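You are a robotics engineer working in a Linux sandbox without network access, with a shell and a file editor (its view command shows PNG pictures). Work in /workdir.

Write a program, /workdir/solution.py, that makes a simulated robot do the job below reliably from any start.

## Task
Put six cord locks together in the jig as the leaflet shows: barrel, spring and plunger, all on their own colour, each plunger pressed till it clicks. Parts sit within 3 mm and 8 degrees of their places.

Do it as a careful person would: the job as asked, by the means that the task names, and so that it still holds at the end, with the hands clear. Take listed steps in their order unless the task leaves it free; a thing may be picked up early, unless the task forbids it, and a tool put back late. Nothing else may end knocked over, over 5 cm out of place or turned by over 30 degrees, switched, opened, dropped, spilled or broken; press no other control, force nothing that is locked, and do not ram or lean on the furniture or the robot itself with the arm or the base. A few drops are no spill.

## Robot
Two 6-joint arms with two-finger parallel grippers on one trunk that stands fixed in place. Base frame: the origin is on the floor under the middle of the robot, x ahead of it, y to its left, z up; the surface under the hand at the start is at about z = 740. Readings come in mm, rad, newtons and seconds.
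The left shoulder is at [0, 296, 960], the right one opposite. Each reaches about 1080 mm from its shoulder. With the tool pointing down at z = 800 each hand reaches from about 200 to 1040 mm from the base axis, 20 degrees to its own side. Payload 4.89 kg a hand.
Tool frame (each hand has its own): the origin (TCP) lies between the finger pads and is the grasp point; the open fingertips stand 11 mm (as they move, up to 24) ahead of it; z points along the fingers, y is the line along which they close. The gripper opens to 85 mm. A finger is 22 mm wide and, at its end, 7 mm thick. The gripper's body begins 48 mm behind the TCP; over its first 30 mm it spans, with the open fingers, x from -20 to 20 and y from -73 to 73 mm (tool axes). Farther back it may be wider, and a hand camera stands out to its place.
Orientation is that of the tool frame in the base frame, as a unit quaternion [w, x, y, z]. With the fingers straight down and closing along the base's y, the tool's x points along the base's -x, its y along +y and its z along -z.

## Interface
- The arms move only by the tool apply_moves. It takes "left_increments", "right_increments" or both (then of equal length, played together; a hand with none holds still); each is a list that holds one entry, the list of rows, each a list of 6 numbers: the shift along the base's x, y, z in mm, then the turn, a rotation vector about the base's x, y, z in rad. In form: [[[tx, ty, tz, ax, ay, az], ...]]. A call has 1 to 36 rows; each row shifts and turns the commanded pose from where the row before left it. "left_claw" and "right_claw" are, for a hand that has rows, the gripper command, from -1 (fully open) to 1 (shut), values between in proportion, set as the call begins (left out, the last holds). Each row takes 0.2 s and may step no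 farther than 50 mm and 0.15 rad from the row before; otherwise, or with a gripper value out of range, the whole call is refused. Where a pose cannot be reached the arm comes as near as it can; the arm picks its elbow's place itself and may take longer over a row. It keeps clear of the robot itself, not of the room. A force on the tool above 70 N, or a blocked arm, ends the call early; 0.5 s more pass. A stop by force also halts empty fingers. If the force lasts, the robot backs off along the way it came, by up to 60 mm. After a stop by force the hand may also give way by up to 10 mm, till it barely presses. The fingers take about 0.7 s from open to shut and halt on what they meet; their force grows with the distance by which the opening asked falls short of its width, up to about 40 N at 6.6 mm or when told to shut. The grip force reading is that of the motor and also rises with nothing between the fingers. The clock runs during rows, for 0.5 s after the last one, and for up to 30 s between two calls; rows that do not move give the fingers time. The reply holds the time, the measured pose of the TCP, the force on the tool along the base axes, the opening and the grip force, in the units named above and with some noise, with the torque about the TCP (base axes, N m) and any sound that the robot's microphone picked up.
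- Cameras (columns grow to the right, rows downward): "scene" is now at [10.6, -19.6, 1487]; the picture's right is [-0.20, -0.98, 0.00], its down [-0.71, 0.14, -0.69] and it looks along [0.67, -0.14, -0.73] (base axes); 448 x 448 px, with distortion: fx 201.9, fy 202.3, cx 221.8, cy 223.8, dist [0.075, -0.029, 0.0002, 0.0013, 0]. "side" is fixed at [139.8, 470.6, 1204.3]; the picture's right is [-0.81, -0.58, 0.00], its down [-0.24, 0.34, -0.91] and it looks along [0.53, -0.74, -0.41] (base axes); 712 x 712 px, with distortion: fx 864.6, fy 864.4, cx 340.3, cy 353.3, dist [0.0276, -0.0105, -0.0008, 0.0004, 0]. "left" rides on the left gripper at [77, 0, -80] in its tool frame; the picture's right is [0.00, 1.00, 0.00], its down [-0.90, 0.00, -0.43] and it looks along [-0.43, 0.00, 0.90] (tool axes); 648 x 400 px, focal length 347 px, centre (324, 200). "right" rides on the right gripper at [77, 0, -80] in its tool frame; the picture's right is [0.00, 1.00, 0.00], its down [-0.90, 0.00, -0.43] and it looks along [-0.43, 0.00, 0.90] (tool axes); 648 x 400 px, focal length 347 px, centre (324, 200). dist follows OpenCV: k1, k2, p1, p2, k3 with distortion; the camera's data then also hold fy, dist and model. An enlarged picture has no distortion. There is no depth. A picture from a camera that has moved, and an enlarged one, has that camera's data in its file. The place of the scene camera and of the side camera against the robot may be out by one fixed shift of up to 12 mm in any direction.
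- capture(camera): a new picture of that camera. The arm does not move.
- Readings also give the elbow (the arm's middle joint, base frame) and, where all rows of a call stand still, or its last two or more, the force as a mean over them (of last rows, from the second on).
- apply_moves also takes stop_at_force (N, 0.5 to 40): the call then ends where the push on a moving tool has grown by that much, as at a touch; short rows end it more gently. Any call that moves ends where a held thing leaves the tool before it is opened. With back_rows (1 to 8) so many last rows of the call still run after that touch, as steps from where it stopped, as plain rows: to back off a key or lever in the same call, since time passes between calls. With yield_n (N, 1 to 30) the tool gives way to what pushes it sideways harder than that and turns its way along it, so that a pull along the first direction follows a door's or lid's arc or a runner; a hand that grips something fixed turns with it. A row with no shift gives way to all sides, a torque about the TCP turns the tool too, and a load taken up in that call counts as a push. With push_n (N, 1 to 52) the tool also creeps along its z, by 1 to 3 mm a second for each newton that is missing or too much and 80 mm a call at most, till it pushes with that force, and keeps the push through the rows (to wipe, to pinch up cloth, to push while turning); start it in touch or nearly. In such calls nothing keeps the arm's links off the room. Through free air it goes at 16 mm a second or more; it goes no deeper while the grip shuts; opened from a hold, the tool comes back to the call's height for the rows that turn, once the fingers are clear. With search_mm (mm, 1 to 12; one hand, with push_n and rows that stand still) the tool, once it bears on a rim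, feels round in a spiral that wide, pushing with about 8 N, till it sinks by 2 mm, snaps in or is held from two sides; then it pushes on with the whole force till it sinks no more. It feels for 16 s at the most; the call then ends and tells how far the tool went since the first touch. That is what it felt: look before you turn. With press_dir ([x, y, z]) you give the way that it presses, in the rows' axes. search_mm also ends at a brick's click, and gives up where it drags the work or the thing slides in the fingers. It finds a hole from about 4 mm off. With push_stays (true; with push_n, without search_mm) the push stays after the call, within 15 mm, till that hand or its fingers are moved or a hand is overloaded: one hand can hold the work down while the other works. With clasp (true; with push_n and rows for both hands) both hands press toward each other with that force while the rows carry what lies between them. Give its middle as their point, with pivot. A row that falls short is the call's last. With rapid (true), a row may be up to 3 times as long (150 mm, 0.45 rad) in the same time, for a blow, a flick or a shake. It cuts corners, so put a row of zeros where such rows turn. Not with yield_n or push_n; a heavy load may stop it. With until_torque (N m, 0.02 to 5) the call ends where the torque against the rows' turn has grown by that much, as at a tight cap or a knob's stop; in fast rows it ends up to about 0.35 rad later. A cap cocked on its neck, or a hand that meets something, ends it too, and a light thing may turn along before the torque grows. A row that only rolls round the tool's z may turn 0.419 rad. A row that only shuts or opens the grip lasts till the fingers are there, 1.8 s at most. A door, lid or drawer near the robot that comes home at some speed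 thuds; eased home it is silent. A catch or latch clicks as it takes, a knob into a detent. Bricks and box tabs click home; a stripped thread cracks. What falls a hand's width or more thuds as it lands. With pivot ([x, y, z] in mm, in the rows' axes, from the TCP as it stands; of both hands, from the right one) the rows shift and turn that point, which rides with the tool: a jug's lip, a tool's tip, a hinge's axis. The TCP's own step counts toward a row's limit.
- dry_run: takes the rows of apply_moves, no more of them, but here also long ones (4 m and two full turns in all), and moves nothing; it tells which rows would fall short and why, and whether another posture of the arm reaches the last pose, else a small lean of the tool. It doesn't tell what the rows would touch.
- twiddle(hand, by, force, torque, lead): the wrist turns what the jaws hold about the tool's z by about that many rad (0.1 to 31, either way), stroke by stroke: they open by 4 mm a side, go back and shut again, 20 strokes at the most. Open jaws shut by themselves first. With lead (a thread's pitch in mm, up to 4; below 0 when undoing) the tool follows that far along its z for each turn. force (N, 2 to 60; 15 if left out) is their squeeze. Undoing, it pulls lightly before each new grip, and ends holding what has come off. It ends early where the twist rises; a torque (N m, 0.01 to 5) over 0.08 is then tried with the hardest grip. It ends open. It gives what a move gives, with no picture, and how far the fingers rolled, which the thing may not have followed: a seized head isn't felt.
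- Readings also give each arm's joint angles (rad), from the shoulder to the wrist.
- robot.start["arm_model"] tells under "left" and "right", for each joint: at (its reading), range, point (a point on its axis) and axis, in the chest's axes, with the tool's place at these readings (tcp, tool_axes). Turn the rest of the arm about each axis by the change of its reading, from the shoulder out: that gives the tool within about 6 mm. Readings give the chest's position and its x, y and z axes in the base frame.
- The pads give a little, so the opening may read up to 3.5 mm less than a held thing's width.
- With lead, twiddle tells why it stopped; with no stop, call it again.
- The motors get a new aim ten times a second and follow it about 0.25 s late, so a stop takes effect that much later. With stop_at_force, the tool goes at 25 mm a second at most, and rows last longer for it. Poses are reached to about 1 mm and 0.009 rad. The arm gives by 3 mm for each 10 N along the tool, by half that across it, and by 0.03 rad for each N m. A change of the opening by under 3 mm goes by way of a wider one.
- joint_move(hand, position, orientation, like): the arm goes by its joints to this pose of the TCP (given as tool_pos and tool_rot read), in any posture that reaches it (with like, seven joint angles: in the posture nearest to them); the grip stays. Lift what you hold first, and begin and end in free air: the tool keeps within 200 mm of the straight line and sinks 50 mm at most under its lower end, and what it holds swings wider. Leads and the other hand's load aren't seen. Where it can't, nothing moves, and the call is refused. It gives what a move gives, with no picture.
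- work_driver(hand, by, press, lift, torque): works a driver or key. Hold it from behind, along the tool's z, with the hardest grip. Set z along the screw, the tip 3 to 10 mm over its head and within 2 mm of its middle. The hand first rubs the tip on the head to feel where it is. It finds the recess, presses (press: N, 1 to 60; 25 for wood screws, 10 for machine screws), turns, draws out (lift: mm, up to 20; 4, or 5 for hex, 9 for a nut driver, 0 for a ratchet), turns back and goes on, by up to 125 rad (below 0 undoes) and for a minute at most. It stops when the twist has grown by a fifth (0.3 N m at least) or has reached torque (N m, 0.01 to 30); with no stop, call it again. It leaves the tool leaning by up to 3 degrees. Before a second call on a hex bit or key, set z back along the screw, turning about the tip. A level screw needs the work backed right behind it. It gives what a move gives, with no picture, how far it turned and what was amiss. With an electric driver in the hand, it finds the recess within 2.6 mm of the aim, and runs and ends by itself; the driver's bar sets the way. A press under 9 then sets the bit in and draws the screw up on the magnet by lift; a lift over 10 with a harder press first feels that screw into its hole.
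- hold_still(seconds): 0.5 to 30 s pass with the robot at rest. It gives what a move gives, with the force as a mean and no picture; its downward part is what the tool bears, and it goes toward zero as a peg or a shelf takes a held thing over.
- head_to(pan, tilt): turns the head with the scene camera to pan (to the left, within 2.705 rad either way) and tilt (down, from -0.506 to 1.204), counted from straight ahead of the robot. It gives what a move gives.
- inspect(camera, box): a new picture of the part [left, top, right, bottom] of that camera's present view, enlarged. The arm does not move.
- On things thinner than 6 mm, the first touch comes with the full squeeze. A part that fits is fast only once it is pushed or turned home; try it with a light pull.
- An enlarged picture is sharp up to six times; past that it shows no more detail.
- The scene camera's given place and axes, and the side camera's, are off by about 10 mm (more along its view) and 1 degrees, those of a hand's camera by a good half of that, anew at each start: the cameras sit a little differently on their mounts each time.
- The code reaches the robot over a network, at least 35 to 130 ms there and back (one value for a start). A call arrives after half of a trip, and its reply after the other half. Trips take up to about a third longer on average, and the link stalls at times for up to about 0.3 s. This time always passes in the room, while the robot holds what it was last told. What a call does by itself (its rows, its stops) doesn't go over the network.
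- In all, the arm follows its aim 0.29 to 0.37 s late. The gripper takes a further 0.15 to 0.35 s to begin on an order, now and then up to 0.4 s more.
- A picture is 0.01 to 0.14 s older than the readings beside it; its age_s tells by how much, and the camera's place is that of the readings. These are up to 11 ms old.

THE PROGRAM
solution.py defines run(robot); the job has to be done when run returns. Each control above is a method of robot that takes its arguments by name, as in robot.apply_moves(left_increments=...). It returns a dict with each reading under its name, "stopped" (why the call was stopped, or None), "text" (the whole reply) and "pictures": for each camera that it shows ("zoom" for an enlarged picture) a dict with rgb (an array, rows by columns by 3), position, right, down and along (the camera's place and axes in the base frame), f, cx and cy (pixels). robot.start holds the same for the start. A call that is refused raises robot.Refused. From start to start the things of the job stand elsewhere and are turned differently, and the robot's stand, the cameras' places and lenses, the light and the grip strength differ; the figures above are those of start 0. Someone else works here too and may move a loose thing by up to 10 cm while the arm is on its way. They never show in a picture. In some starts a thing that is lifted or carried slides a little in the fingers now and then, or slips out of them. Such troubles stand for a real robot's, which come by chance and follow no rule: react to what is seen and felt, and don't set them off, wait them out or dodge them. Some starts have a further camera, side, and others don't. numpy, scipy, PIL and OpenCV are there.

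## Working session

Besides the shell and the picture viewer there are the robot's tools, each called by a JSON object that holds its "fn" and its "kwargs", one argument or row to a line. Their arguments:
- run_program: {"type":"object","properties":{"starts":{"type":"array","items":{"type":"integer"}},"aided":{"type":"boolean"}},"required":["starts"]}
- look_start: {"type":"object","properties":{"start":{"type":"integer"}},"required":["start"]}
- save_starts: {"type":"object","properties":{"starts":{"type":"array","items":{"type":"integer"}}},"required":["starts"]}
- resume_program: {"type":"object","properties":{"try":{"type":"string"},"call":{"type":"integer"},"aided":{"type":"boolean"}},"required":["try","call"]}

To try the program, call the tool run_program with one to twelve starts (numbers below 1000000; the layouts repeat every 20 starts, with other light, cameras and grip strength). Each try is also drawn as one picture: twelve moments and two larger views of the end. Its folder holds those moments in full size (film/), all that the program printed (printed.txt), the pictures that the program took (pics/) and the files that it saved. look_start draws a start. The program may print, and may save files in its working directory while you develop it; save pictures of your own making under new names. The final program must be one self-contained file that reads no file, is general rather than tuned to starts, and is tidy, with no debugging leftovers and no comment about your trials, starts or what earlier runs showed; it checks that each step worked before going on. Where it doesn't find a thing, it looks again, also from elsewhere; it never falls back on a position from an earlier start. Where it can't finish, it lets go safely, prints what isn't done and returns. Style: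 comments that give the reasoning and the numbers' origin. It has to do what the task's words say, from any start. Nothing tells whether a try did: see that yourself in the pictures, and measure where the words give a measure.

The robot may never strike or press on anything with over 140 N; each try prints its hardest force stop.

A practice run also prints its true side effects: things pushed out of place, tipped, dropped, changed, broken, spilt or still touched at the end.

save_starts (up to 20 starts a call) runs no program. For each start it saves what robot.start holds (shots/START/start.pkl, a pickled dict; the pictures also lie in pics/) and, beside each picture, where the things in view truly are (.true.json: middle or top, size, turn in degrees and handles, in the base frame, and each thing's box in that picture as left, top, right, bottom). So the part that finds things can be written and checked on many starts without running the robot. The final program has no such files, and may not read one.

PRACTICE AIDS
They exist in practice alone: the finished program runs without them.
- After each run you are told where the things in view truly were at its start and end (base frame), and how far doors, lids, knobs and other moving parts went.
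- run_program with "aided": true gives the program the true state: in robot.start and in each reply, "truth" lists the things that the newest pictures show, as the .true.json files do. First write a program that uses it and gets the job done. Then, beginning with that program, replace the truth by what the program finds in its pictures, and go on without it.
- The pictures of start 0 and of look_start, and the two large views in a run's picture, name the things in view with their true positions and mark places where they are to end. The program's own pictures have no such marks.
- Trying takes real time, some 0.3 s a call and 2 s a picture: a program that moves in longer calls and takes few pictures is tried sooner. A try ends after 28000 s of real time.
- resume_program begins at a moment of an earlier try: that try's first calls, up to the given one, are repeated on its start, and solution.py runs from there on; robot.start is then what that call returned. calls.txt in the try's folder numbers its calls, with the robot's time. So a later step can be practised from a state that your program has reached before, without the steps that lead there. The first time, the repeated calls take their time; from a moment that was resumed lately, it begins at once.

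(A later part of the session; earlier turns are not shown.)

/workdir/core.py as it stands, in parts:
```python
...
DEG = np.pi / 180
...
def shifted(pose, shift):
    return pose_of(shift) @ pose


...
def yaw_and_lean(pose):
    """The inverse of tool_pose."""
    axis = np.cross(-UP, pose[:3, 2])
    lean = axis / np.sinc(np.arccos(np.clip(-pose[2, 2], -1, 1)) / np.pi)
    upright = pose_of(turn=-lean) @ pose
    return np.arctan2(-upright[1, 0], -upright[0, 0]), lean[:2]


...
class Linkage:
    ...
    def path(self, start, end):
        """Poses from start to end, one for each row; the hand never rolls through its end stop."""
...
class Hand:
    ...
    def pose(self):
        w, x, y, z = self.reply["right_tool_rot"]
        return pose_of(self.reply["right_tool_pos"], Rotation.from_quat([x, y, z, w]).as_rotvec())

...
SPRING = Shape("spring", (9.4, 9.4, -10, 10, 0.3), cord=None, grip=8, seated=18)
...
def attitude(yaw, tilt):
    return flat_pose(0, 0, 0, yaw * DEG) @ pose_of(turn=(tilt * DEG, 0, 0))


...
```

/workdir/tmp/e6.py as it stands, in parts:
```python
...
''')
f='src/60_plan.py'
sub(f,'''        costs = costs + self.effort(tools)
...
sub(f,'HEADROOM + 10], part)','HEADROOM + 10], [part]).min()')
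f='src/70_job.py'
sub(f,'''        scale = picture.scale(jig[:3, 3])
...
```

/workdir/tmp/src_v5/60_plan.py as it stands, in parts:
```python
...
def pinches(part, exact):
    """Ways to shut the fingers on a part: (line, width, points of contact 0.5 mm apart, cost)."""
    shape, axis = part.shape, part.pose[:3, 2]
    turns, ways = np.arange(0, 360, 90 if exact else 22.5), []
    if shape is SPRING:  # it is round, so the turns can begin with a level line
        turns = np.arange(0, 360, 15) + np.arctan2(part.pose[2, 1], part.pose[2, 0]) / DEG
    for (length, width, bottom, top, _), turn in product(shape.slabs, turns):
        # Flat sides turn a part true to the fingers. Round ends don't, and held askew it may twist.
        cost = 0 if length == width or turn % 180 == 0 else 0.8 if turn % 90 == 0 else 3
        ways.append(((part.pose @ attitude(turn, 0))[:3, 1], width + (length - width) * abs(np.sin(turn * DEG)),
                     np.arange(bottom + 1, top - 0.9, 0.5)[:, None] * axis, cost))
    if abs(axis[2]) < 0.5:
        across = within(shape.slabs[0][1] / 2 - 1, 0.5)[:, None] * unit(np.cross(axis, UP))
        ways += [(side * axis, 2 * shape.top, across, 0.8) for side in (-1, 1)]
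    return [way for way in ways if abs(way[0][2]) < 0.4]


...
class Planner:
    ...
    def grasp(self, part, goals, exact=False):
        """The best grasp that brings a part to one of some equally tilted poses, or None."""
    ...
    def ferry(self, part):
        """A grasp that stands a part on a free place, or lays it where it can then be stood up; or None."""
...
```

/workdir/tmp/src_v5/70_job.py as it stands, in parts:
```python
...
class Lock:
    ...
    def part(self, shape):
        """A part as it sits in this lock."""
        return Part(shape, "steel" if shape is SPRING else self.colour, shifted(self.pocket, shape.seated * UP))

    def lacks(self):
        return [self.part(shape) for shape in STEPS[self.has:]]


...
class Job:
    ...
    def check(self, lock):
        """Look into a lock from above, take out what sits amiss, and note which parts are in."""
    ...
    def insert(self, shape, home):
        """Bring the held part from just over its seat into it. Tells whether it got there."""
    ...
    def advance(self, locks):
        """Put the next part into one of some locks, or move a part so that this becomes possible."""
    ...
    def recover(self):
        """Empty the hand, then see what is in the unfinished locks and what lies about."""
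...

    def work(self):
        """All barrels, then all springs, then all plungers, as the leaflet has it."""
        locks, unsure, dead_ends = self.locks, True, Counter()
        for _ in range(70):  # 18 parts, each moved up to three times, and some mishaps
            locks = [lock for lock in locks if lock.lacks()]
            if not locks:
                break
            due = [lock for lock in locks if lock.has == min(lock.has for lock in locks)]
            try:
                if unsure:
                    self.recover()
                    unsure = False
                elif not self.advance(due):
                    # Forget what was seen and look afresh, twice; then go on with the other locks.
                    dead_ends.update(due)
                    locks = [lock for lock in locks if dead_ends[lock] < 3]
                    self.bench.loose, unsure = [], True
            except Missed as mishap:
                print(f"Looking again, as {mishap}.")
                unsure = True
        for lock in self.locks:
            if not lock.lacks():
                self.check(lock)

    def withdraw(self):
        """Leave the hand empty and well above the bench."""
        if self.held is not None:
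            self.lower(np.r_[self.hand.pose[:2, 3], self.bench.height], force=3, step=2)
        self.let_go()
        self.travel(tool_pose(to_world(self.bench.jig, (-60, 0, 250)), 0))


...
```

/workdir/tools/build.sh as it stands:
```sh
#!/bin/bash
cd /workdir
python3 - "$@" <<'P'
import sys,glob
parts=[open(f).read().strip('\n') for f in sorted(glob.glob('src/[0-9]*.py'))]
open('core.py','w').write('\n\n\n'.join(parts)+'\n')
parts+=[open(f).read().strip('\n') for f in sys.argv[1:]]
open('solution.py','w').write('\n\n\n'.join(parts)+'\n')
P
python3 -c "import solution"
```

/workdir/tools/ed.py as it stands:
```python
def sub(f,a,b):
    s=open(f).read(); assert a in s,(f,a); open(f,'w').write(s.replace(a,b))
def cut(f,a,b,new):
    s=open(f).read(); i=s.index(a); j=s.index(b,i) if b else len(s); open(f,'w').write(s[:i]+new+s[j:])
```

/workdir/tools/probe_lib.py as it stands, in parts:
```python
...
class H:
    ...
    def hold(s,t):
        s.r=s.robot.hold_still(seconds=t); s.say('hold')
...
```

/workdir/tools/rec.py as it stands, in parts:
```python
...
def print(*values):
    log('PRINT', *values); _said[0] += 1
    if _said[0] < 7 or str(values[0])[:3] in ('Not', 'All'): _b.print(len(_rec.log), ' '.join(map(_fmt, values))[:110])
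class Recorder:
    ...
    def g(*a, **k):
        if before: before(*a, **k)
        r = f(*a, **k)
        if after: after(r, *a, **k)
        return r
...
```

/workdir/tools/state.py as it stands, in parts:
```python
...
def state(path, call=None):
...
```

```bash
cd /workdir; cat tools/state.py tools/ed.py; ls runs | tail -14; grep -n "PRINT\|stock\|jig" runs/026_start64/dev.txt | head -40; grep -h " jig " runs/025_*/dev.txt runs/026_*/dev.txt
```

```text
from logs import *
import core as c
def state(path, call=None):
    S=pickle.load(open(path+'/states.pkl','rb')); L=load(path)
    k=max(k for k in S if call is None or k<=call); s=pickle.loads(S[k])
    class R: start=unpack(L[0][2])
    hand=c.Hand(R); hand.reply=[r for _,_,r in L[:k] if 'right_tool_rot' in r][-1]; hand.mount_error=s['mount']; hand.balance=s['balance']
    b=c.Bench.__new__(c.Bench); b.jig=s['jig']; b.height=b.jig[2,3]; b.boxes=s['boxes']; b.wood=s['wood']; b.table=s['table']
    for n in ('tall','taller','bare','clutter'): setattr(b,n,s[n].astype(float))
    sh={x.name:x for x in c.STEPS}
    b.loose=[c.Part(sh[n],col,p) for n,col,p in s['loose']]
    job=c.Job.__new__(c.Job); job.hand=hand; job.bench=b; job.held=None; job.locks=[c.Lock(*l) for l in s['locks']]; job.record(job.locks[0],job.locks[0].has)
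    job.planner=c.Planner(hand,b); job.L=L
    return job
def sub(f,a,b):
    s=open(f).read(); assert a in s,(f,a); open(f,'w').write(s.replace(a,b))
def cut(f,a,b,new):
    s=open(f).read(); i=s.index(a); j=s.index(b,i) if b else len(s); open(f,'w').write(s[:i]+new+s[j:])
025_start3
025_start47
025_start5
025_start69
026_start39
026_start60
026_start61
026_start62
026_start63
026_start64
026_start65
026_start66
026_start67
026_start68
1:21 jig [644.8 -179.9 740.1] 0.04 [2.6 6.4 -1.8] [-0.1 -0.3 -0.4]
30:163 stock [] 18 boxes 3
49:213 PRINT Looking again, as the blue barrel has slipped.
55:247 stock [] 16 boxes 3
88:337 PRINT Looking again, as the steel spring has slipped.
102:379 stock [] 12 boxes 3
114:412 PRINT Looking again, as the steel spring has slipped.
127:450 stock [] 10 boxes 3
168:572 stock [] 7 boxes 3
188:638 stock [] 7 boxes 3
208:704 stock [] 7 boxes 3
213:717 PRINT Looking again, as the steel spring has slipped.
227:759 stock [] 7 boxes 3
234:784 PRINT Looking again, as the black plunger is not in the fingers.
248:827 stock [] 7 boxes 3
272:885 PRINT Looking again, as the black plunger is not in the fingers.
280:922 stock [] 4 boxes 3
298:978 PRINT Looking again, as the black plunger is no longer where it was.
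304:1012 stock [] 3 boxes 3
326:1060 PRINT Not done: the spring of a red lock, the plunger of a red lock.
21 jig [444.9 -230.0 740.3] 0.07 [3.2 -6.7 -2.8] [-0.1 -0.4 -0.4]
21 jig [694.6 -179.9 740.0] 0.09 [1.1 -0.8 7.1] [-0.1 0.3 -0.4]
21 jig [695.1 -180.1 740.7] 0.04 [-0.0 4.6 2.1] [-0.7 -0.4 -0.2]
21 jig [645.0 -280.1 740.4] -0.07 [0.3 -1.2 -0.3] [0.1 0.0 0.3]
21 jig [694.8 -180.2 740.4] 0.05 [2.1 1.9 -4.0] [-0.2 -0.1 -0.4]
21 jig [695.1 -280.1 740.5] 0.03 [0.9 -0.8 -0.5] [-0.2 -0.0 -0.7]
21 jig [645.2 -280.2 740.4] -0.02 [-4.5 0.6 4.8] [0.3 0.2 0.4]
21 jig [744.9 -280.2 739.9] -0.01 [1.1 -3.1 1.8] [0.0 -0.4 0.1]
21 jig [645.0 -180.2 739.7] 0.08 [-2.8 -4.4 -5.3] [-0.2 0.5 0.2]
21 jig [595.1 -230.2 740.1] -0.02 [-0.4 2.3 7.9] [0.7 -0.5 -0.7]
21 jig [644.7 -180.0 740.0] 0.03 [3.6 2.0 10.2] [0.0 -0.1 0.6]
21 jig [744.7 -180.0 740.0] -0.02 [-2.2 -7.2 -8.4] [0.1 0.2 0.0]
21 jig [744.8 -280.2 740.1] -0.00 [-0.1 -0.5 -4.3] [-0.4 0.3 -0.1]
21 jig [745.0 -230.3 740.7] 0.05 [3.3 -2.9 -14.0] [0.0 0.2 0.2]
21 jig [744.8 -230.1 740.5] 0.00 [6.4 0.8 6.1] [-0.1 0.2 0.6]
21 jig [694.7 -230.4 740.0] 0.09 [1.7 -5.1 -0.4] [0.2 0.3 0.4]
21 jig [645.0 -179.9 740.3] 0.03 [1.7 4.3 5.5] [-0.0 0.6 -0.2]
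21 jig [644.8 -179.9 740.1] 0.04 [2.6 6.4 -1.8] [-0.1 -0.3 -0.4]
21 jig [645.1 -180.2 740.3] 0.11 [1.4 5.9 -3.8] [-0.3 0.3 -0.4]
21 jig [745.0 -279.8 740.0] -0.01 [5.5 1.2 -3.8] [0.1 0.1 -0.3]
21 jig [595.0 -230.0 740.4] -0.08 [4.2 0.9 7.4] [0.1 0.1 -0.3]
21 jig [644.7 -179.9 739.9] -0.03 [-1.8 -1.9 -4.4] [0.1 -0.2 0.1]
```

```bash
cd /workdir; sed -n 110,230p runs/026_start64/dev.txt | cut -c1-170 | grep -v "examine.*-> \(red\|blue\|black\)" | head -70
```

```text
398 pick steel spring [756.3 -170.4 750.1] t0 y84.0 lean [0.0 -0.0] hold [-0.0 0.0 24.7] 9.40 23.40 to steel spring [670.8 -231.9 786.1] t0 y90.0
401   confirm steel spring [756.3 -170.4 750.1] t0 y84.0 -> [0.4 -0.1 0.0] 1.11
405   held [-0.0 0.0 25.3] 9.60
412 DROP steel spring [-0.0 0.0 25.3] t180 y30.0 [25.0 -53.8 113.1] [2, 1, 1, 1, 1, 1]
412 PRINT Looking again, as the steel spring has slipped.
415   confirm black barrel [618.8 -231.9 764.1] t0 y90.0 -> [-0.3 0.4 0.0] 1.06
415   into spring 0.00
417   confirm black barrel [670.8 -231.9 764.1] t0 y90.0 -> [0.3 0.2 0.0] 1.08
417   into spring 0.00
419   confirm blue barrel [618.8 -179.9 764.1] t0 y90.0 -> [0.5 -0.2 0.0] 1.04
419   into nothing 0.00
421   confirm blue barrel [670.8 -179.9 764.1] t0 y90.0 -> [0.1 0.5 0.0] 1.04
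421   into nothing 0.00
423   confirm red barrel [618.8 -127.9 764.1] t0 y90.0 -> [-0.1 0.0 0.0] 1.06
423   into nothing 0.00
425   confirm red barrel [670.8 -127.9 764.1] t0 y90.0 -> [-0.1 0.4 0.0] 1.05
425   into nothing 0.00
450 stock [] 10 boxes 3
450 pick steel spring [545.0 -280.1 750.1] t0 y141.0 lean [0.0 -0.0] hold [0.0 0.0 24.7] 9.40 23.40 to steel spring [618.8 -179.9 786.1] t0 y135.0
453   confirm steel spring [545.0 -280.1 750.1] t0 y141.0 -> [-0.2 0.2 0.0] 1.13
457   held [0.1 0.0 24.7] 9.60
462   slide 0.00
464   insert True [-0.4 0.0 -3.4] [-0.2 -1.1 -0.9] 9.60 
468   confirm blue barrel [618.8 -179.9 764.1] t0 y90.0 -> [0.3 0.1 0.0] 1.08
468   into spring 0.00
468 pick steel spring [769.7 -389.6 750.1] t0 y147.0 lean [0.0 -0.0] hold [-0.0 0.0 24.7] 9.40 23.40 to steel spring [670.8 -179.9 786.1] t0 y150.0
471   confirm steel spring [769.7 -389.6 750.1] t0 y147.0 -> [0.1 -0.2 0.0] 1.13
475   held [0.2 0.0 25.7] 9.20
482   slide 0.00
483   insert True [-0.3 0.2 -3.4] [0.6 0.7 0.5] 9.20 
487   confirm blue barrel [670.8 -179.9 764.1] t0 y90.0 -> [-0.4 0.3 0.0] 1.06
487   into spring 0.00
487 pick steel spring [463.7 -359.9 750.1] t0 y-45.0 lean [0.0 -0.0] hold [0.0 0.0 24.7] 9.40 23.40 to steel spring [618.8 -127.9 786.1] t0 y-45.0
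490   confirm steel spring [463.7 -359.9 750.1] t0 y-45.0 -> [-0.1 0.0 0.0] 1.16
494   held [-0.2 0.0 24.5] 9.60
500   slide 0.00
501   insert True [0.2 0.3 -2.9] [-0.3 -0.1 -0.2] 9.60 
505   confirm red barrel [618.8 -127.9 764.1] t0 y90.0 -> [0.2 0.1 0.0] 1.07
505   into spring 0.00
509   confirm black barrel [618.8 -231.9 764.1] t0 y90.0 -> [-0.4 0.2 0.0] 1.05
509   into spring 0.00
511   confirm black barrel [670.8 -231.9 764.1] t0 y90.0 -> [0.4 0.4 0.0] 1.06
511   into spring 0.00
513   confirm blue barrel [618.8 -179.9 764.1] t0 y90.0 -> [0.5 -0.4 0.0] 1.04
513   into spring 0.00
515   confirm blue barrel [670.8 -179.9 764.1] t0 y90.0 -> [0.0 0.4 0.0] 1.06
515   into spring 0.00
517   confirm red barrel [618.8 -127.9 764.1] t0 y90.0 -> [-0.1 -0.5 0.0] 1.07
517   into spring 0.00
519   confirm red barrel [670.8 -127.9 764.1] t0 y90.0 -> [-0.4 0.2 0.0] 1.06
519   into nothing 0.00
572 examine steel [630.8 -205.9 754.1] -> steel spring [628.9 -205.8 766.3] t0 y-27.0 0.95
572 stock [] 7 boxes 3
575   confirm black barrel [618.8 -231.9 764.1] t0 y90.0 -> [-0.5 0.4 0.0] 1.04
575   into spring 0.00
577   confirm black barrel [670.8 -231.9 764.1] t0 y90.0 -> [0.4 0.2 0.0] 1.03
577   into spring 0.00
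579   confirm blue barrel [618.8 -179.9 764.1] t0 y90.0 -> [0.6 -0.1 0.0] 1.06
579   into spring 0.00
581   confirm blue barrel [670.8 -179.9 764.1] t0 y90.0 -> [-0.1 0.2 0.0] 1.05
581   into spring 0.00
583   confirm red barrel [618.8 -127.9 764.1] t0 y90.0 -> [-0.1 -0.5 0.0] 1.04
583   into spring 0.00
585   confirm red barrel [670.8 -127.9 764.1] t0 y90.0 -> [-0.5 0.4 0.0] 1.04
585   into nothing 0.00
638 examine steel [634.8 -199.9 754.1] -> steel spring [629.0 -205.9 766.1] t0 y-9.0 1.09
638 stock [] 7 boxes 3
641   confirm black barrel [618.8 -231.9 764.1] t0 y90.0 -> [-0.5 0.4 0.0] 1.07
641   into spring 0.00
643   confirm black barrel [670.8 -231.9 764.1] t0 y90.0 -> [-0.1 0.4 0.0] 1.02
```

```bash
cd /workdir; cat > tmp/e20.py <<'E'
import sys; sys.path.insert(0,'tools')
from ed import *
sub('src/60_plan.py',"""    if shape is SPRING:  # it is round, so the turns can begin with a level line
        turns = np.arange(0, 360, 15) + np.arctan2(part.pose[2, 1], part.pose[2, 0]) / DEG
""","""    if shape is SPRING:  # it is round, so the turns can begin with a level line; fine ones find narrow lanes
        turns = np.arange(0, 360, 5 if exact else 15) + np.arctan2(part.pose[2, 1], part.pose[2, 0]) / DEG
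""")
cut('src/70_job.py','    def work(self):','    def withdraw','''    def work(self):
        """All barrels, then all springs, then all plungers, as the leaflet has it."""
        def turn(lock):  # a lock that has come to three dead ends waits until the others are done
            return dead_ends[lock] // 3, lock.has

        unsure, dead_ends = True, Counter()
        for _ in range(70):  # 18 parts, each moved up to three times, and some mishaps
            locks = [lock for lock in self.locks if lock.lacks() and dead_ends[lock] < 5]
            if not locks:
                break
            due = [lock for lock in locks if turn(lock) == min(map(turn, locks))]
            try:
                if unsure:
                    self.recover()
                    unsure = False
                elif not self.advance(due):
                    dead_ends.update(due)
                    self.bench.loose, unsure = [], True  # forget what was seen, and look afresh
            except Missed as mishap:
                print(f"Looking again, as {mishap}.")
                unsure = True
        for lock in self.locks:
            if not lock.lacks():
                self.check(lock)

''')
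E
python3 tmp/e20.py; tools/build.sh tools/rec.py
cat > tmp/t30.py <<'E'
import sys,time; sys.path.insert(0,'tools')
from state import *
for call in (572,638,704):
    job=state('runs/026_start64',call)
    sp=[p for p in job.bench.loose if p.shape is c.SPRING][0]
    lock=[l for l in job.locks if l.has==1][0]
    goals=[c.shifted(lock.pocket,(c.RIM+4)*c.UP)@c.attitude(y,0) for y in range(0,360,15)]
    t=time.time(); g=job.planner.grasp(sp,goals,exact=True); print(sp.middle,g and (g.hold[:3,3],g.opening,g.cost,c.yaw_and_lean(sp.pose@g.hold)),time.time()-t)
    t=time.time(); g=job.planner.ferry(sp); print('  ferry',g and (g.hold[:3,3],g.opening,g.cost,c.yaw_and_lean(sp.pose@g.hold)),time.time()-t)
E
python3 tmp/t30.py
```

```text
[ 628.92 -205.76  766.25] None 18.965593814849854
  ferry None 58.949888706207275
[ 628.99 -205.93  766.06] None 21.086875200271606
  ferry None 66.52570629119873
[ 628.92 -205.93  766.06] None 21.42090153694153
  ferry (array([ 7.42,  7.42, 15.7 ]), np.float64(16.4), np.float64(4.447976658797993), (np.float64(0.05235987755982997), array([ 0., -0.]))) 66.58989453315735
```

```bash
cd /workdir; cat > tmp/e21.py <<'E'
import sys; sys.path.insert(0,'tools')
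from ed import *
sub('src/60_plan.py',"""line; fine ones find narrow lanes
        turns = np.arange(0, 360, 5 if exact else 15)""","""line
        turns = np.arange(0, 360, 15)""")
E
python3 tmp/e21.py; tools/build.sh tools/rec.py; diff -r src tmp/src_v5 | head -50; df -h . | tail -1; du -sh runs
```

```text
diff -r src/70_job.py tmp/src_v5/70_job.py
376,379c376
<         def turn(lock):  # a lock that has come to three dead ends waits until the others are done
<             return dead_ends[lock] // 3, lock.has
< 
<         unsure, dead_ends = True, Counter()
---
>         locks, unsure, dead_ends = self.locks, True, Counter()
381c378
<             locks = [lock for lock in self.locks if lock.lacks() and dead_ends[lock] < 5]
---
>             locks = [lock for lock in locks if lock.lacks()]
384c381
<             due = [lock for lock in locks if turn(lock) == min(map(turn, locks))]
---
>             due = [lock for lock in locks if lock.has == min(lock.has for lock in locks)]
389a387
>                     # Forget what was seen and look afresh, twice; then go on with the other locks.
391c389,390
<                     self.bench.loose, unsure = [], True  # forget what was seen, and look afresh
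---
>                     locks = [lock for lock in locks if dead_ends[lock] < 3]
>                     self.bench.loose, unsure = [], True
/dev/vda        252G  7.8G   74G  10% /
6.3G	runs
```

{"fn": "run_program", "kwargs": {
  "starts": [200,201,202,203,204,205,206,207,208,209,210,211]
}}

```text
start 200: the program ran to its end; ended at 864 s after 541 calls; force stops 0; side effects: none; picture: runs/027_start200/film.png
truly, at the start (base frame, mm): lock barrel middle [642.0, -355.0, 758.0], turned -97.0 degrees; barrel spring middle [563.0, -320.0, 750.0], turned 96.0 degrees; lock barrel middle [640.0, -119.0, 758.0], turned 32.0 degrees; barrel spring middle [803.0, -114.0, 750.0], turned -146.0 degrees; lock barrel middle [611.0, 123.0, 758.0], turned -105.0 degrees; barrel spring middle [884.0, -288.0, 750.0], turned 89.0 degrees; lock barrel middle [533.0, -212.0, 758.0], turned 79.0 degrees; barrel spring middle [867.0, -115.0, 750.0], turned 60.0 degrees; lock barrel middle [549.0, -26.0, 758.0], turned 32.0 degrees; barrel spring middle [708.0, -115.0, 750.0], turned 7.0 degrees; lock barrel middle [534.0, -75.0, 758.0], turned 174.0 degrees; barrel spring middle [721.0, -361.0, 750.0], turned -30.0 degrees; oval plunger middle [841.0, -295.0, 754.0], turned 102.0 degrees; oval plunger middle [596.0, -332.0, 754.0], turned 76.0 degrees; oval plunger middle [770.0, -407.0, 758.0], turned 10.0 degrees; oval plunger middle [527.0, -417.0, 754.0], turned -166.0 degrees
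truly, at the end (base frame, mm): lock barrel middle [719.0, -178.0, 764.0], turned -90.0 degrees; barrel spring middle [771.0, -177.0, 758.0], turned 92.0 degrees; lock barrel middle [719.0, -230.0, 764.0], turned 90.0 degrees; barrel spring middle [771.0, -282.0, 758.0], turned -143.0 degrees; lock barrel middle [771.0, -282.0, 764.0], turned -91.0 degrees; barrel spring middle [772.0, -230.0, 758.0], turned 110.0 degrees; lock barrel middle [771.0, -178.0, 764.0], turned 90.0 degrees; barrel spring middle [719.0, -178.0, 758.0], turned 47.0 degrees; lock barrel middle [771.0, -230.0, 764.0], turned 90.0 degrees; barrel spring middle [719.0, -282.0, 758.0], turned -9.0 degrees; lock barrel middle [719.0, -282.0, 764.0], turned 91.0 degrees; barrel spring middle [720.0, -230.0, 758.0], turned -19.0 degrees; oval plunger middle [719.0, -178.0, 783.0], turned 90.0 degrees; oval plunger middle [719.0, -230.0, 783.0], turned 90.0 degrees; oval plunger middle [771.0, -282.0, 783.0], turned 90.0 degrees; oval plunger middle [771.0, -178.0, 783.0], turned -89.0 degrees
542 All six cord locks are put together.

start 201: the program ran to its end; ended at 929 s after 582 calls; force stops 0; side effects: none; picture: runs/027_start201/film.png
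truly, at the start (base frame, mm): lock barrel middle [887.0, 68.0, 758.0], turned 105.0 degrees; barrel spring middle [706.0, -124.0, 750.0], turned 96.0 degrees; lock barrel middle [566.0, -116.0, 758.0], turned 157.0 degrees; barrel spring middle [847.0, -185.0, 750.0], turned 177.0 degrees; lock barrel middle [555.0, -59.0, 758.0], turned 101.0 degrees; barrel spring middle [818.0, -336.0, 750.0], turned -107.0 degrees; lock barrel middle [653.0, -123.0, 758.0], turned 120.0 degrees; barrel spring middle [528.0, -314.0, 750.0], turned 109.0 degrees; lock barrel middle [756.0, -27.0, 762.0], turned 128.0 degrees; barrel spring middle [842.0, 31.0, 750.0], turned -40.0 degrees; lock barrel middle [680.0, -242.0, 758.0], turned -136.0 degrees; barrel spring middle [842.0, -291.0, 750.0], turned 93.0 degrees; oval plunger middle [818.0, -230.0, 754.0], turned -30.0 degrees; oval plunger middle [519.0, -395.0, 754.0], turned -26.0 degrees; oval plunger middle [573.0, -333.0, 754.0], turned 78.0 degrees; oval plunger middle [624.0, -328.0, 754.0], turned 96.0 degrees
truly, at the end (base frame, mm): lock barrel middle [771.0, -178.0, 764.0], turned 90.0 degrees; barrel spring middle [771.0, -283.0, 758.0], turned 79.0 degrees; lock barrel middle [719.0, -231.0, 764.0], turned 91.0 degrees; barrel spring middle [719.0, -282.0, 758.0], turned 168.0 degrees; lock barrel middle [771.0, -282.0, 764.0], turned 90.0 degrees; barrel spring middle [771.0, -231.0, 758.0], turned -85.0 degrees; lock barrel middle [719.0, -178.0, 764.0], turned 90.0 degrees; barrel spring middle [719.0, -178.0, 758.0], turned 114.0 degrees; lock barrel middle [771.0, -230.0, 764.0], turned 90.0 degrees; barrel spring middle [770.0, -179.0, 758.0], turned -40.0 degrees; lock barrel middle [719.0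, -282.0, 764.0], turned -90.0 degrees; barrel spring middle [719.0, -231.0, 758.0], turned 65.0 degrees; oval plunger middle [719.0, -178.0, 783.0], turned -90.0 degrees; oval plunger middle [771.0, -230.0, 783.0], turned -89.0 degrees; oval plunger middle [719.0, -282.0, 783.0], turned 89.0 degrees; oval plunger middle [771.0, -178.0, 783.0], turned 91.0 degrees
189 Looking again, as the blue barrel is no longer where it was.
583 All six cord locks are put together.

start 202: the program ran to its end; ended at 804 s after 506 calls; force stops 0; side effects: none; picture: runs/027_start202/film.png
truly, at the start (base frame, mm): lock barrel middle [799.0, -39.0, 758.0], turned -105.0 degrees; barrel spring middle [754.0, -339.0, 750.0], turned 45.0 degrees; lock barrel middle [492.0, -92.0, 758.0], turned 168.0 degrees; barrel spring middle [787.0, -127.0, 750.0], turned -40.0 degrees; lock barrel middle [573.0, -108.0, 758.0], turned 177.0 degrees; barrel spring middle [471.0, -190.0, 750.0], turned -100.0 degrees; lock barrel middle [834.0, 82.0, 758.0], turned 70.0 degrees; barrel spring middle [495.0, -395.0, 750.0], turned 115.0 degrees; lock barrel middle [780.0, 69.0, 758.0], turned 31.0 degrees; barrel spring middle [577.0, -324.0, 750.0], turned -27.0 degrees; lock barrel middle [723.0, -11.0, 762.0], turned 156.0 degrees; barrel spring middle [616.0, -138.0, 750.0], turned 133.0 degrees; oval plunger middle [804.0, -223.0, 754.0], turned -165.0 degrees; oval plunger middle [699.0, -340.0, 754.0], turned 93.0 degrees; oval plunger middle [642.0, -334.0, 754.0], turned 170.0 degrees; oval plunger middle [499.0, -334.0, 754.0], turned -43.0 degrees
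truly, at the end (base frame, mm): lock barrel middle [669.0, -178.0, 764.0], turned -91.0 degrees; barrel spring middle [721.0, -282.0, 758.0], turned 56.0 degrees; lock barrel middle [669.0, -230.0, 764.0], turned 88.0 degrees; barrel spring middle [669.0, -231.0, 758.0], turned -22.0 degrees; lock barrel middle [669.0, -282.0, 764.0], turned 91.0 degrees; barrel spring middle [670.0, -178.0, 758.0], turned -121.0 degrees; lock barrel middle [721.0, -178.0, 764.0], turned 90.0 degrees; barrel spring middle [721.0, -178.0, 758.0], turned 126.0 degrees; lock barrel middle [721.0, -230.0, 764.0], turned 89.0 degrees; barrel spring middle [720.0, -230.0, 758.0], turned -21.0 degrees; lock barrel middle [721.0, -282.0, 764.0], turned 89.0 degrees; barrel spring middle [669.0, -281.0, 758.0], turned 116.0 degrees; oval plunger middle [669.0, -178.0, 783.0], turned -90.0 degrees; oval plunger middle [669.0, -230.0, 783.0], turned 90.0 degrees; oval plunger middle [669.0, -282.0, 783.0], turned 88.0 degrees; oval plunger middle [721.0, -178.0, 783.0], turned -91.0 degrees
507 All six cord locks are put together.

start 203: the program ran to its end; ended at 912 s after 564 calls; force stops 0; side effects: none; picture: runs/027_start203/film.png
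truly, at the start (base frame, mm): lock barrel middle [667.0, 161.0, 758.0], turned -127.0 degrees; barrel spring middle [417.0, -409.0, 750.0], turned 69.0 degrees; lock barrel middle [464.0, 3.0, 758.0], turned -110.0 degrees; barrel spring middle [608.0, -94.0, 750.0], turned -51.0 degrees; lock barrel middle [445.0, -45.0, 758.0], turned -91.0 degrees; barrel spring middle [755.0, -412.0, 750.0], turned 1.0 degrees; lock barrel middle [599.0, 35.0, 762.0], turned -38.0 degrees; barrel spring middle [783.0, -23.0, 750.0], turned 169.0 degrees; lock barrel middle [766.0, -81.0, 758.0], turned 74.0 degrees; barrel spring middle [566.0, -283.0, 750.0], turned -78.0 degrees; lock barrel middle [423.0, -121.0, 758.0], turned -33.0 degrees; barrel spring middle [425.0, -328.0, 750.0], turned 49.0 degrees; oval plunger middle [741.0, -292.0, 754.0], turned 158.0 degrees; oval plunger middle [497.0, -527.0, 754.0], turned 177.0 degrees; oval plunger middle [419.0, -452.0, 754.0], turned -125.0 degrees; oval plunger middle [583.0, -247.0, 754.0], turned 65.0 degrees
truly, at the end (base frame, mm): lock barrel middle [671.0, -128.0, 764.0], turned -90.0 degrees; barrel spring middle [620.0, -128.0, 758.0], turned 58.0 degrees; lock barrel middle [671.0, -180.0, 764.0], turned -90.0 degrees; barrel spring middle [619.0, -232.0, 758.0], turned -64.0 degrees; lock barrel middle [671.0, -232.0, 764.0], turned -90.0 degrees; barrel spring middle [671.0, -128.0, 758.0], turned -16.0 degrees; lock barrel middle [619.0, -128.0, 764.0], turned -91.0 degrees; barrel spring middle [619.0, -180.0, 758.0], turned 166.0 degrees; lock barrel middle [619.0, -180.0, 764.0], turned 90.0 degrees; barrel spring middle [672.0, -232.0, 758.0], turned -79.0 degrees; lock barrel middle [619.0,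 -232.0, 764.0], turned -90.0 degrees; barrel spring middle [671.0, -180.0, 758.0], turned 62.0 degrees; oval plunger middle [671.0, -128.0, 783.0], turned 90.0 degrees; oval plunger middle [671.0, -180.0, 783.0], turned 90.0 degrees; oval plunger middle [671.0, -232.0, 783.0], turned -90.0 degrees; oval plunger middle [619.0, -128.0, 783.0], turned 89.0 degrees
565 All six cord locks are put together.

start 204: the program ran to its end; ended at 1083 s after 642 calls; force stops 0; side effects: none; picture: runs/027_start204/film.png
truly, at the start (base frame, mm): lock barrel middle [488.0, 163.0, 758.0], turned -56.0 degrees; barrel spring middle [757.0, -171.0, 750.0], turned -102.0 degrees; lock barrel middle [475.0, 16.0, 758.0], turned -112.0 degrees; barrel spring middle [673.0, -95.0, 750.0], turned -163.0 degrees; lock barrel middle [466.0, -61.0, 758.0], turned 10.0 degrees; barrel spring middle [770.0, -390.0, 750.0], turned -37.0 degrees; lock barrel middle [624.0, 163.0, 758.0], turned 111.0 degrees; barrel spring middle [545.0, -280.0, 750.0], turned -39.0 degrees; lock barrel middle [416.0, -88.0, 758.0], turned -90.0 degrees; barrel spring middle [687.0, -284.0, 750.0], turned 124.0 degrees; lock barrel middle [780.0, -217.0, 758.0], turned -178.0 degrees; barrel spring middle [464.0, -360.0, 750.0], turned 135.0 degrees; oval plunger middle [427.0, -349.0, 754.0], turned 142.0 degrees; oval plunger middle [731.0, -269.0, 754.0], turned 48.0 degrees; oval plunger middle [532.0, -383.0, 758.0], turned -101.0 degrees; oval plunger middle [427.0, -244.0, 754.0], turned 103.0 degrees
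truly, at the end (base frame, mm): lock barrel middle [671.0, -128.0, 764.0], turned -90.0 degrees; barrel spring middle [671.0, -232.0, 758.0], turned -129.0 degrees; lock barrel middle [671.0, -180.0, 764.0], turned -89.0 degrees; barrel spring middle [620.0, -180.0, 758.0], turned -165.0 degrees; lock barrel middle [671.0, -232.0, 764.0], turned 90.0 degrees; barrel spring middle [618.0, -128.0, 758.0], turned -12.0 degrees; lock barrel middle [619.0, -128.0, 764.0], turned 90.0 degrees; barrel spring middle [671.0, -179.0, 758.0], turned -78.0 degrees; lock barrel middle [619.0, -180.0, 764.0], turned -90.0 degrees; barrel spring middle [619.0, -233.0, 758.0], turned 144.0 degrees; lock barrel middle [619.0, -232.0, 764.0], turned -91.0 degrees; barrel spring middle [671.0, -128.0, 758.0], turned 126.0 degrees; oval plunger middle [671.0, -128.0, 783.0], turned 90.0 degrees; oval plunger middle [619.0, -180.0, 783.0], turned 90.0 degrees; oval plunger middle [619.0, -232.0, 783.0], turned -90.0 degrees; oval plunger middle [619.0, -128.0, 783.0], turned 91.0 degrees
317 The steel spring has slid in the fingers and is taken afresh.
538 Looking again, as the red plunger is no longer where it was.
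643 All six cord locks are put together.

start 205: the program ran to its end; ended at 853 s after 539 calls; force stops 0; side effects: none; picture: runs/027_start205/film.png
truly, at the start (base frame, mm): lock barrel middle [560.0, -285.0, 758.0], turned 162.0 degrees; barrel spring middle [540.0, -79.0, 750.0], turned -140.0 degrees; lock barrel middle [485.0, 30.0, 758.0], turned -31.0 degrees; barrel spring middle [485.0, -343.0, 750.0], turned 117.0 degrees; lock barrel middle [603.0, -11.0, 762.0], turned 12.0 degrees; barrel spring middle [729.0, -158.0, 750.0], turned 166.0 degrees; lock barrel middle [661.0, 156.0, 758.0], turned -80.0 degrees; barrel spring middle [751.0, -94.0, 750.0], turned -134.0 degrees; lock barrel middle [468.0, -48.0, 758.0], turned 113.0 degrees; barrel spring middle [562.0, -246.0, 750.0], turned -95.0 degrees; lock barrel middle [706.0, -87.0, 758.0], turned 13.0 degrees; barrel spring middle [468.0, -311.0, 750.0], turned 77.0 degrees; oval plunger middle [639.0, -298.0, 754.0], turned 85.0 degrees; oval plunger middle [568.0, -521.0, 754.0], turned 177.0 degrees; oval plunger middle [774.0, -212.0, 754.0], turned -19.0 degrees; oval plunger middle [464.0, -394.0, 754.0], turned -137.0 degrees
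truly, at the end (base frame, mm): lock barrel middle [619.0, -128.0, 764.0], turned 90.0 degrees; barrel spring middle [671.0, -180.0, 758.0], turned -145.0 degrees; lock barrel middle [671.0, -180.0, 764.0], turned -90.0 degrees; barrel spring middle [671.0, -128.0, 758.0], turned 136.0 degrees; lock barrel middle [671.0, -232.0, 764.0], turned 90.0 degrees; barrel spring middle [619.0, -232.0, 758.0], turned -177.0 degrees; lock barrel middle [671.0, -128.0, 764.0], turned -90.0 degrees; barrel spring middle [619.0, -180.0, 758.0], turned -150.0 degrees; lock barrel middle [619.0, -180.0, 764.0], turned 89.0 degrees; barrel spring middle [671.0, -232.0, 758.0], turned -79.0 degrees; lock barrel middle [619.0, -232.0, 764.0], turned 91.0 degrees; barrel spring middle [619.0, -128.0, 758.0], turned 56.0 degrees; oval plunger middle [619.0, -128.0, 783.0], turned 90.0 degrees; oval plunger middle [671.0, -180.0, 783.0], turned 90.0 degrees; oval plunger middle [619.0, -232.0, 783.0], turned -89.0 degrees; oval plunger middle [671.0, -128.0, 783.0], turned -90.0 degrees
540 All six cord locks are put together.

start 206: the program ran to its end; ended at 1098 s after 641 calls; force stops 0; side effects: none; picture: runs/027_start206/film.png
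truly, at the start (base frame, mm): lock barrel middle [847.0, 16.0, 758.0], turned 22.0 degrees; barrel spring middle [872.0, -291.0, 750.0], turned 112.0 degrees; lock barrel middle [661.0, -166.0, 758.0], turned 57.0 degrees; barrel spring middle [527.0, -231.0, 750.0], turned 114.0 degrees; lock barrel middle [676.0, -107.0, 762.0], turned 150.0 degrees; barrel spring middle [841.0, -192.0, 750.0], turned -152.0 degrees; lock barrel middle [608.0, 71.0, 758.0], turned 167.0 degrees; barrel spring middle [706.0, -384.0, 750.0], turned 38.0 degrees; lock barrel middle [677.0, -319.0, 758.0], turned -10.0 degrees; barrel spring middle [827.0, -360.0, 750.0], turned 177.0 degrees; lock barrel middle [823.0, 65.0, 758.0], turned -10.0 degrees; barrel spring middle [591.0, -411.0, 750.0], turned 49.0 degrees; oval plunger middle [802.0, -453.0, 758.0], turned -149.0 degrees; oval plunger middle [576.0, -519.0, 754.0], turned 105.0 degrees; oval plunger middle [727.0, -518.0, 758.0], turned -154.0 degrees; oval plunger middle [865.0, -549.0, 754.0], turned 140.0 degrees
truly, at the end (base frame, mm): lock barrel middle [719.0, -228.0, 764.0], turned 90.0 degrees; barrel spring middle [719.0, -280.0, 758.0], turned 98.0 degrees; lock barrel middle [771.0, -281.0, 764.0], turned 90.0 degrees; lock barrel middle [719.0, -332.0, 764.0], turned 89.0 degrees; barrel spring middle [771.0, -280.0, 758.0], turned -173.0 degrees; lock barrel middle [771.0, -228.0, 764.0], turned 90.0 degrees; barrel spring middle [719.0, -333.0, 758.0], turned 13.0 degrees; lock barrel middle [719.0, -280.0, 764.0], turned -90.0 degrees; barrel spring middle [771.0, -332.0, 758.0], turned -157.0 degrees; lock barrel middle [771.0, -332.0, 764.0], turned -90.0 degrees; barrel spring middle [719.0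, -228.0, 758.0], turned 40.0 degrees; oval plunger middle [719.0, -228.0, 783.0], turned -90.0 degrees; oval plunger middle [719.0, -280.0, 783.0], turned 89.0 degrees; oval plunger middle [719.0, -332.0, 783.0], turned -90.0 degrees; oval plunger middle [771.0, -228.0, 783.0], turned 90.0 degrees; oval plunger middle [771.0, -281.0, 783.0], turned -90.0 degrees
642 All six cord locks are put together.

start 207: the program ran to its end; ended at 914 s after 563 calls; force stops 0; side effects: none; picture: runs/027_start207/film.png
truly, at the start (base frame, mm): lock barrel middle [706.0, -105.0, 758.0], turned 177.0 degrees; barrel spring middle [556.0, -314.0, 750.0], turned -75.0 degrees; lock barrel middle [435.0, -116.0, 758.0], turned -71.0 degrees; barrel spring middle [404.0, -165.0, 750.0], turned 143.0 degrees; lock barrel middle [504.0, -49.0, 762.0], turned 169.0 degrees; barrel spring middle [406.0, -51.0, 750.0], turned -39.0 degrees; lock barrel middle [415.0, 5.0, 758.0], turned -180.0 degrees; barrel spring middle [681.0, -146.0, 750.0], turned 6.0 degrees; lock barrel middle [650.0, 103.0, 758.0], turned -106.0 degrees; barrel spring middle [545.0, -129.0, 750.0], turned 160.0 degrees; lock barrel middle [494.0, 64.0, 762.0], turned -11.0 degrees; barrel spring middle [513.0, -129.0, 750.0], turned -46.0 degrees; oval plunger middle [699.0, -251.0, 754.0], turned -129.0 degrees; oval plunger middle [704.0, -493.0, 754.0], turned -27.0 degrees; oval plunger middle [419.0, -357.0, 754.0], turned 140.0 degrees; oval plunger middle [665.0, -338.0, 754.0], turned -35.0 degrees
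truly, at the end (base frame, mm): lock barrel middle [569.0, -178.0, 764.0], turned 89.0 degrees; barrel spring middle [621.0, -178.0, 758.0], turned -76.0 degrees; lock barrel middle [569.0, -230.0, 764.0], turned -90.0 degrees; barrel spring middle [621.0, -231.0, 758.0], turned 120.0 degrees; lock barrel middle [569.0, -282.0, 764.0], turned 89.0 degrees; barrel spring middle [569.0, -178.0, 758.0], turned -54.0 degrees; lock barrel middle [621.0, -178.0, 764.0], turned 90.0 degrees; barrel spring middle [621.0, -282.0, 758.0], turned 15.0 degrees; lock barrel middle [621.0, -231.0, 764.0], turned -90.0 degrees; barrel spring middle [570.0, -282.0, 758.0], turned 150.0 degrees; lock barrel middle [621.0, -282.0, 764.0], turned -90.0 degrees; barrel spring middle [569.0, -230.0, 758.0], turned -60.0 degrees; oval plunger middle [569.0, -178.0, 783.0], turned -91.0 degrees; oval plunger middle [621.0, -231.0, 783.0], turned -90.0 degrees; oval plunger middle [621.0, -282.0, 783.0], turned 91.0 degrees; oval plunger middle [621.0, -178.0, 783.0], turned -89.0 degrees
564 All six cord locks are put together.

start 208: the program ran to its end; ended at 932 s after 565 calls; force stops 0; side effects: none; picture: runs/027_start208/film.png
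truly, at the start (base frame, mm): lock barrel middle [577.0, -70.0, 758.0], turned -25.0 degrees; barrel spring middle [426.0, -249.0, 750.0], turned 163.0 degrees; lock barrel middle [494.0, -89.0, 758.0], turned 165.0 degrees; barrel spring middle [760.0, -271.0, 750.0], turned 36.0 degrees; lock barrel middle [457.0, -7.0, 758.0], turned 125.0 degrees; barrel spring middle [756.0, -441.0, 750.0], turned 82.0 degrees; lock barrel middle [422.0, -204.0, 758.0], turned -82.0 degrees; barrel spring middle [752.0, -230.0, 750.0], turned -57.0 degrees; lock barrel middle [647.0, 22.0, 762.0], turned 126.0 degrees; barrel spring middle [737.0, -172.0, 750.0], turned 139.0 degrees; lock barrel middle [647.0, 68.0, 762.0], turned -90.0 degrees; barrel spring middle [571.0, -207.0, 745.0], turned -54.0 degrees; oval plunger middle [561.0, -419.0, 758.0], turned -31.0 degrees; oval plunger middle [709.0, -415.0, 758.0], turned -89.0 degrees; oval plunger middle [511.0, -532.0, 754.0], turned 149.0 degrees; oval plunger middle [439.0, -345.0, 754.0], turned -5.0 degrees
truly, at the end (base frame, mm): lock barrel middle [619.0, -128.0, 764.0], turned -89.0 degrees; barrel spring middle [671.0, -180.0, 758.0], turned 169.0 degrees; lock barrel middle [619.0, -180.0, 764.0], turned 92.0 degrees; barrel spring middle [619.0, -180.0, 758.0], turned 19.0 degrees; lock barrel middle [671.0, -232.0, 764.0], turned 91.0 degrees; barrel spring middle [671.0, -129.0, 758.0], turned 100.0 degrees; lock barrel middle [671.0, -128.0, 764.0], turned -89.0 degrees; barrel spring middle [671.0, -232.0, 758.0], turned -56.0 degrees; lock barrel middle [671.0, -180.0, 764.0], turned 91.0 degrees; barrel spring middle [619.0, -232.0, 758.0], turned 137.0 degrees; lock barrel middle [619.0,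 -232.0, 764.0], turned -89.0 degrees; barrel spring middle [619.0, -128.0, 758.0], turned 5.0 degrees; oval plunger middle [671.0, -128.0, 783.0], turned -89.0 degrees; oval plunger middle [671.0, -180.0, 783.0], turned -89.0 degrees; oval plunger middle [671.0, -232.0, 783.0], turned 90.0 degrees; oval plunger middle [619.0, -128.0, 783.0], turned -90.0 degrees
566 All six cord locks are put together.

start 209: the program ran to its end; ended at 1217 s after 709 calls; force stops 0; side effects: none; picture: runs/027_start209/film.png
truly, at the start (base frame, mm): lock barrel middle [538.0, -236.0, 758.0], turned 154.0 degrees; barrel spring middle [869.0, -61.0, 750.0], turned 65.0 degrees; lock barrel middle [776.0, -56.0, 758.0], turned 171.0 degrees; barrel spring middle [719.0, -231.0, 751.0], turned 46.0 degrees; lock barrel middle [580.0, 0.0, 758.0], turned -60.0 degrees; barrel spring middle [547.0, -62.0, 750.0], turned -37.0 degrees; lock barrel middle [873.0, -209.0, 758.0], turned 20.0 degrees; barrel spring middle [549.0, 47.0, 750.0], turned -71.0 degrees; lock barrel middle [646.0, -73.0, 758.0], turned -98.0 degrees; barrel spring middle [672.0, -172.0, 745.0], turned 103.0 degrees; lock barrel middle [789.0, 161.0, 758.0], turned 34.0 degrees; barrel spring middle [773.0, -231.0, 751.0], turned 25.0 degrees; oval plunger middle [679.0, -244.0, 754.0], turned 86.0 degrees; oval plunger middle [567.0, -399.0, 754.0], turned -29.0 degrees; oval plunger middle [842.0, -161.0, 754.0], turned 79.0 degrees; oval plunger middle [547.0, -444.0, 754.0], turned -82.0 degrees
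truly, at the end (base frame, mm): lock barrel middle [771.0, -129.0, 764.0], turned 90.0 degrees; barrel spring middle [771.0, -232.0, 758.0], turned 67.0 degrees; lock barrel middle [719.0, -181.0, 764.0], turned 90.0 degrees; barrel spring middle [719.0, -232.0, 758.0], turned -48.0 degrees; lock barrel middle [719.0, -232.0, 764.0], turned -91.0 degrees; barrel spring middle [770.0, -180.0, 758.0], turned -58.0 degrees; lock barrel middle [719.0, -128.0, 764.0], turned 90.0 degrees; barrel spring middle [719.0, -128.0, 758.0], turned -83.0 degrees; lock barrel middle [771.0, -180.0, 764.0], turned -90.0 degrees; barrel spring middle [771.0, -128.0, 758.0], turned -36.0 degrees; lock barrel middle [771.0, -232.0, 764.0], turned 90.0 degrees; barrel spring middle [719.0, -180.0, 758.0], turned 75.0 degrees; oval plunger middle [719.0, -128.0, 783.0], turned 90.0 degrees; oval plunger middle [771.0, -180.0, 783.0], turned -91.0 degrees; oval plunger middle [719.0, -232.0, 783.0], turned 90.0 degrees; oval plunger middle [771.0, -129.0, 783.0], turned -90.0 degrees
710 All six cord locks are put together.

start 210: the program ran to its end; ended at 1007 s after 621 calls; force stops 0; side effects: none; picture: runs/027_start210/film.png
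truly, at the start (base frame, mm): lock barrel middle [674.0, -281.0, 758.0], turned -6.0 degrees; barrel spring middle [570.0, -358.0, 750.0], turned -147.0 degrees; lock barrel middle [687.0, 95.0, 758.0], turned 81.0 degrees; barrel spring middle [747.0, -139.0, 754.0], turned -158.0 degrees; lock barrel middle [858.0, 74.0, 758.0], turned -77.0 degrees; barrel spring middle [878.0, -268.0, 750.0], turned -62.0 degrees; lock barrel middle [902.0, 120.0, 758.0], turned -90.0 degrees; barrel spring middle [535.0, -342.0, 750.0], turned -23.0 degrees; lock barrel middle [868.0, -173.0, 758.0], turned 33.0 degrees; barrel spring middle [664.0, -132.0, 750.0], turned 19.0 degrees; lock barrel middle [553.0, -112.0, 758.0], turned 59.0 degrees; barrel spring middle [581.0, -576.0, 750.0], turned -38.0 degrees; oval plunger middle [681.0, -223.0, 754.0], turned 168.0 degrees; oval plunger middle [826.0, -318.0, 754.0], turned 125.0 degrees; oval plunger middle [848.0, -387.0, 754.0], turned -20.0 degrees; oval plunger middle [835.0, -272.0, 754.0], turned -33.0 degrees
truly, at the end (base frame, mm): lock barrel middle [719.0, -178.0, 764.0], turned -90.0 degrees; barrel spring middle [771.0, -231.0, 758.0], turned -148.0 degrees; lock barrel middle [771.0, -230.0, 764.0], turned 91.0 degrees; barrel spring middle [720.0, -282.0, 758.0], turned -147.0 degrees; lock barrel middle [771.0, -282.0, 764.0], turned -90.0 degrees; barrel spring middle [719.0, -230.0, 758.0], turned -71.0 degrees; lock barrel middle [771.0, -178.0, 764.0], turned -90.0 degrees; barrel spring middle [720.0, -178.0, 758.0], turned -17.0 degrees; lock barrel middle [719.0, -230.0, 764.0], turned 90.0 degrees; barrel spring middle [771.0, -282.0, 758.0], turned 16.0 degrees; lock barrel middle [719.0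, -282.0, 764.0], turned 89.0 degrees; barrel spring middle [770.0, -178.0, 758.0], turned -12.0 degrees; oval plunger middle [719.0, -178.0, 783.0], turned 90.0 degrees; oval plunger middle [719.0, -230.0, 783.0], turned 91.0 degrees; oval plunger middle [771.0, -282.0, 783.0], turned -90.0 degrees; oval plunger middle [771.0, -178.0, 783.0], turned -90.0 degrees
622 All six cord locks are put together.

start 211: the program ran to its end; ended at 1037 s after 674 calls; force stops 0; side effects: none; picture: runs/027_start211/film.png
truly, at the start (base frame, mm): lock barrel middle [225.0, -187.0, 758.0], turned -120.0 degrees; barrel spring middle [407.0, -101.0, 750.0], turned -160.0 degrees; lock barrel middle [226.0, -49.0, 758.0], turned -173.0 degrees; barrel spring middle [531.0, -213.0, 750.0], turned 37.0 degrees; lock barrel middle [458.0, -85.0, 758.0], turned 43.0 degrees; barrel spring middle [475.0, -277.0, 756.0], turned -28.0 degrees; lock barrel middle [579.0, -203.0, 758.0], turned 80.0 degrees; barrel spring middle [270.0, -392.0, 750.0], turned 87.0 degrees; lock barrel middle [569.0, -268.0, 758.0], turned -99.0 degrees; barrel spring middle [416.0, -337.0, 750.0], turned 61.0 degrees; lock barrel middle [366.0, -25.0, 762.0], turned 26.0 degrees; barrel spring middle [311.0, -128.0, 750.0], turned -100.0 degrees; oval plunger middle [552.0, -106.0, 754.0], turned -13.0 degrees; oval plunger middle [592.0, -513.0, 754.0], turned 138.0 degrees; oval plunger middle [569.0, -578.0, 754.0], turned -80.0 degrees; oval plunger middle [336.0, -337.0, 754.0], turned 172.0 degrees
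truly, at the end (base frame, mm): lock barrel middle [471.0, -178.0, 764.0], turned -90.0 degrees; barrel spring middle [420.0, -230.0, 758.0], turned -174.0 degrees; lock barrel middle [471.0, -230.0, 764.0], turned -90.0 degrees; barrel spring middle [419.0, -282.0, 758.0], turned 16.0 degrees; lock barrel middle [419.0, -282.0, 764.0], turned 89.0 degrees; barrel spring middle [471.0, -230.0, 758.0], turned -53.0 degrees; lock barrel middle [419.0, -178.0, 764.0], turned 90.0 degrees; barrel spring middle [471.0, -178.0, 758.0], turned 90.0 degrees; lock barrel middle [419.0, -230.0, 764.0], turned -90.0 degrees; barrel spring middle [470.0, -282.0, 758.0], turned 74.0 degrees; lock barrel middle [471.0, -282.0, 764.0], turned 90.0 degrees; barrel spring middle [419.0, -178.0, 758.0], turned -106.0 degrees; oval plunger middle [419.0, -178.0, 783.0], turned -90.0 degrees; oval plunger middle [471.0, -230.0, 783.0], turned 90.0 degrees; oval plunger middle [471.0, -282.0, 783.0], turned -90.0 degrees; oval plunger middle [471.0, -178.0, 783.0], turned 90.0 degrees
476 The black plunger has slid in the fingers and is taken afresh.
675 All six cord locks are put together.
```

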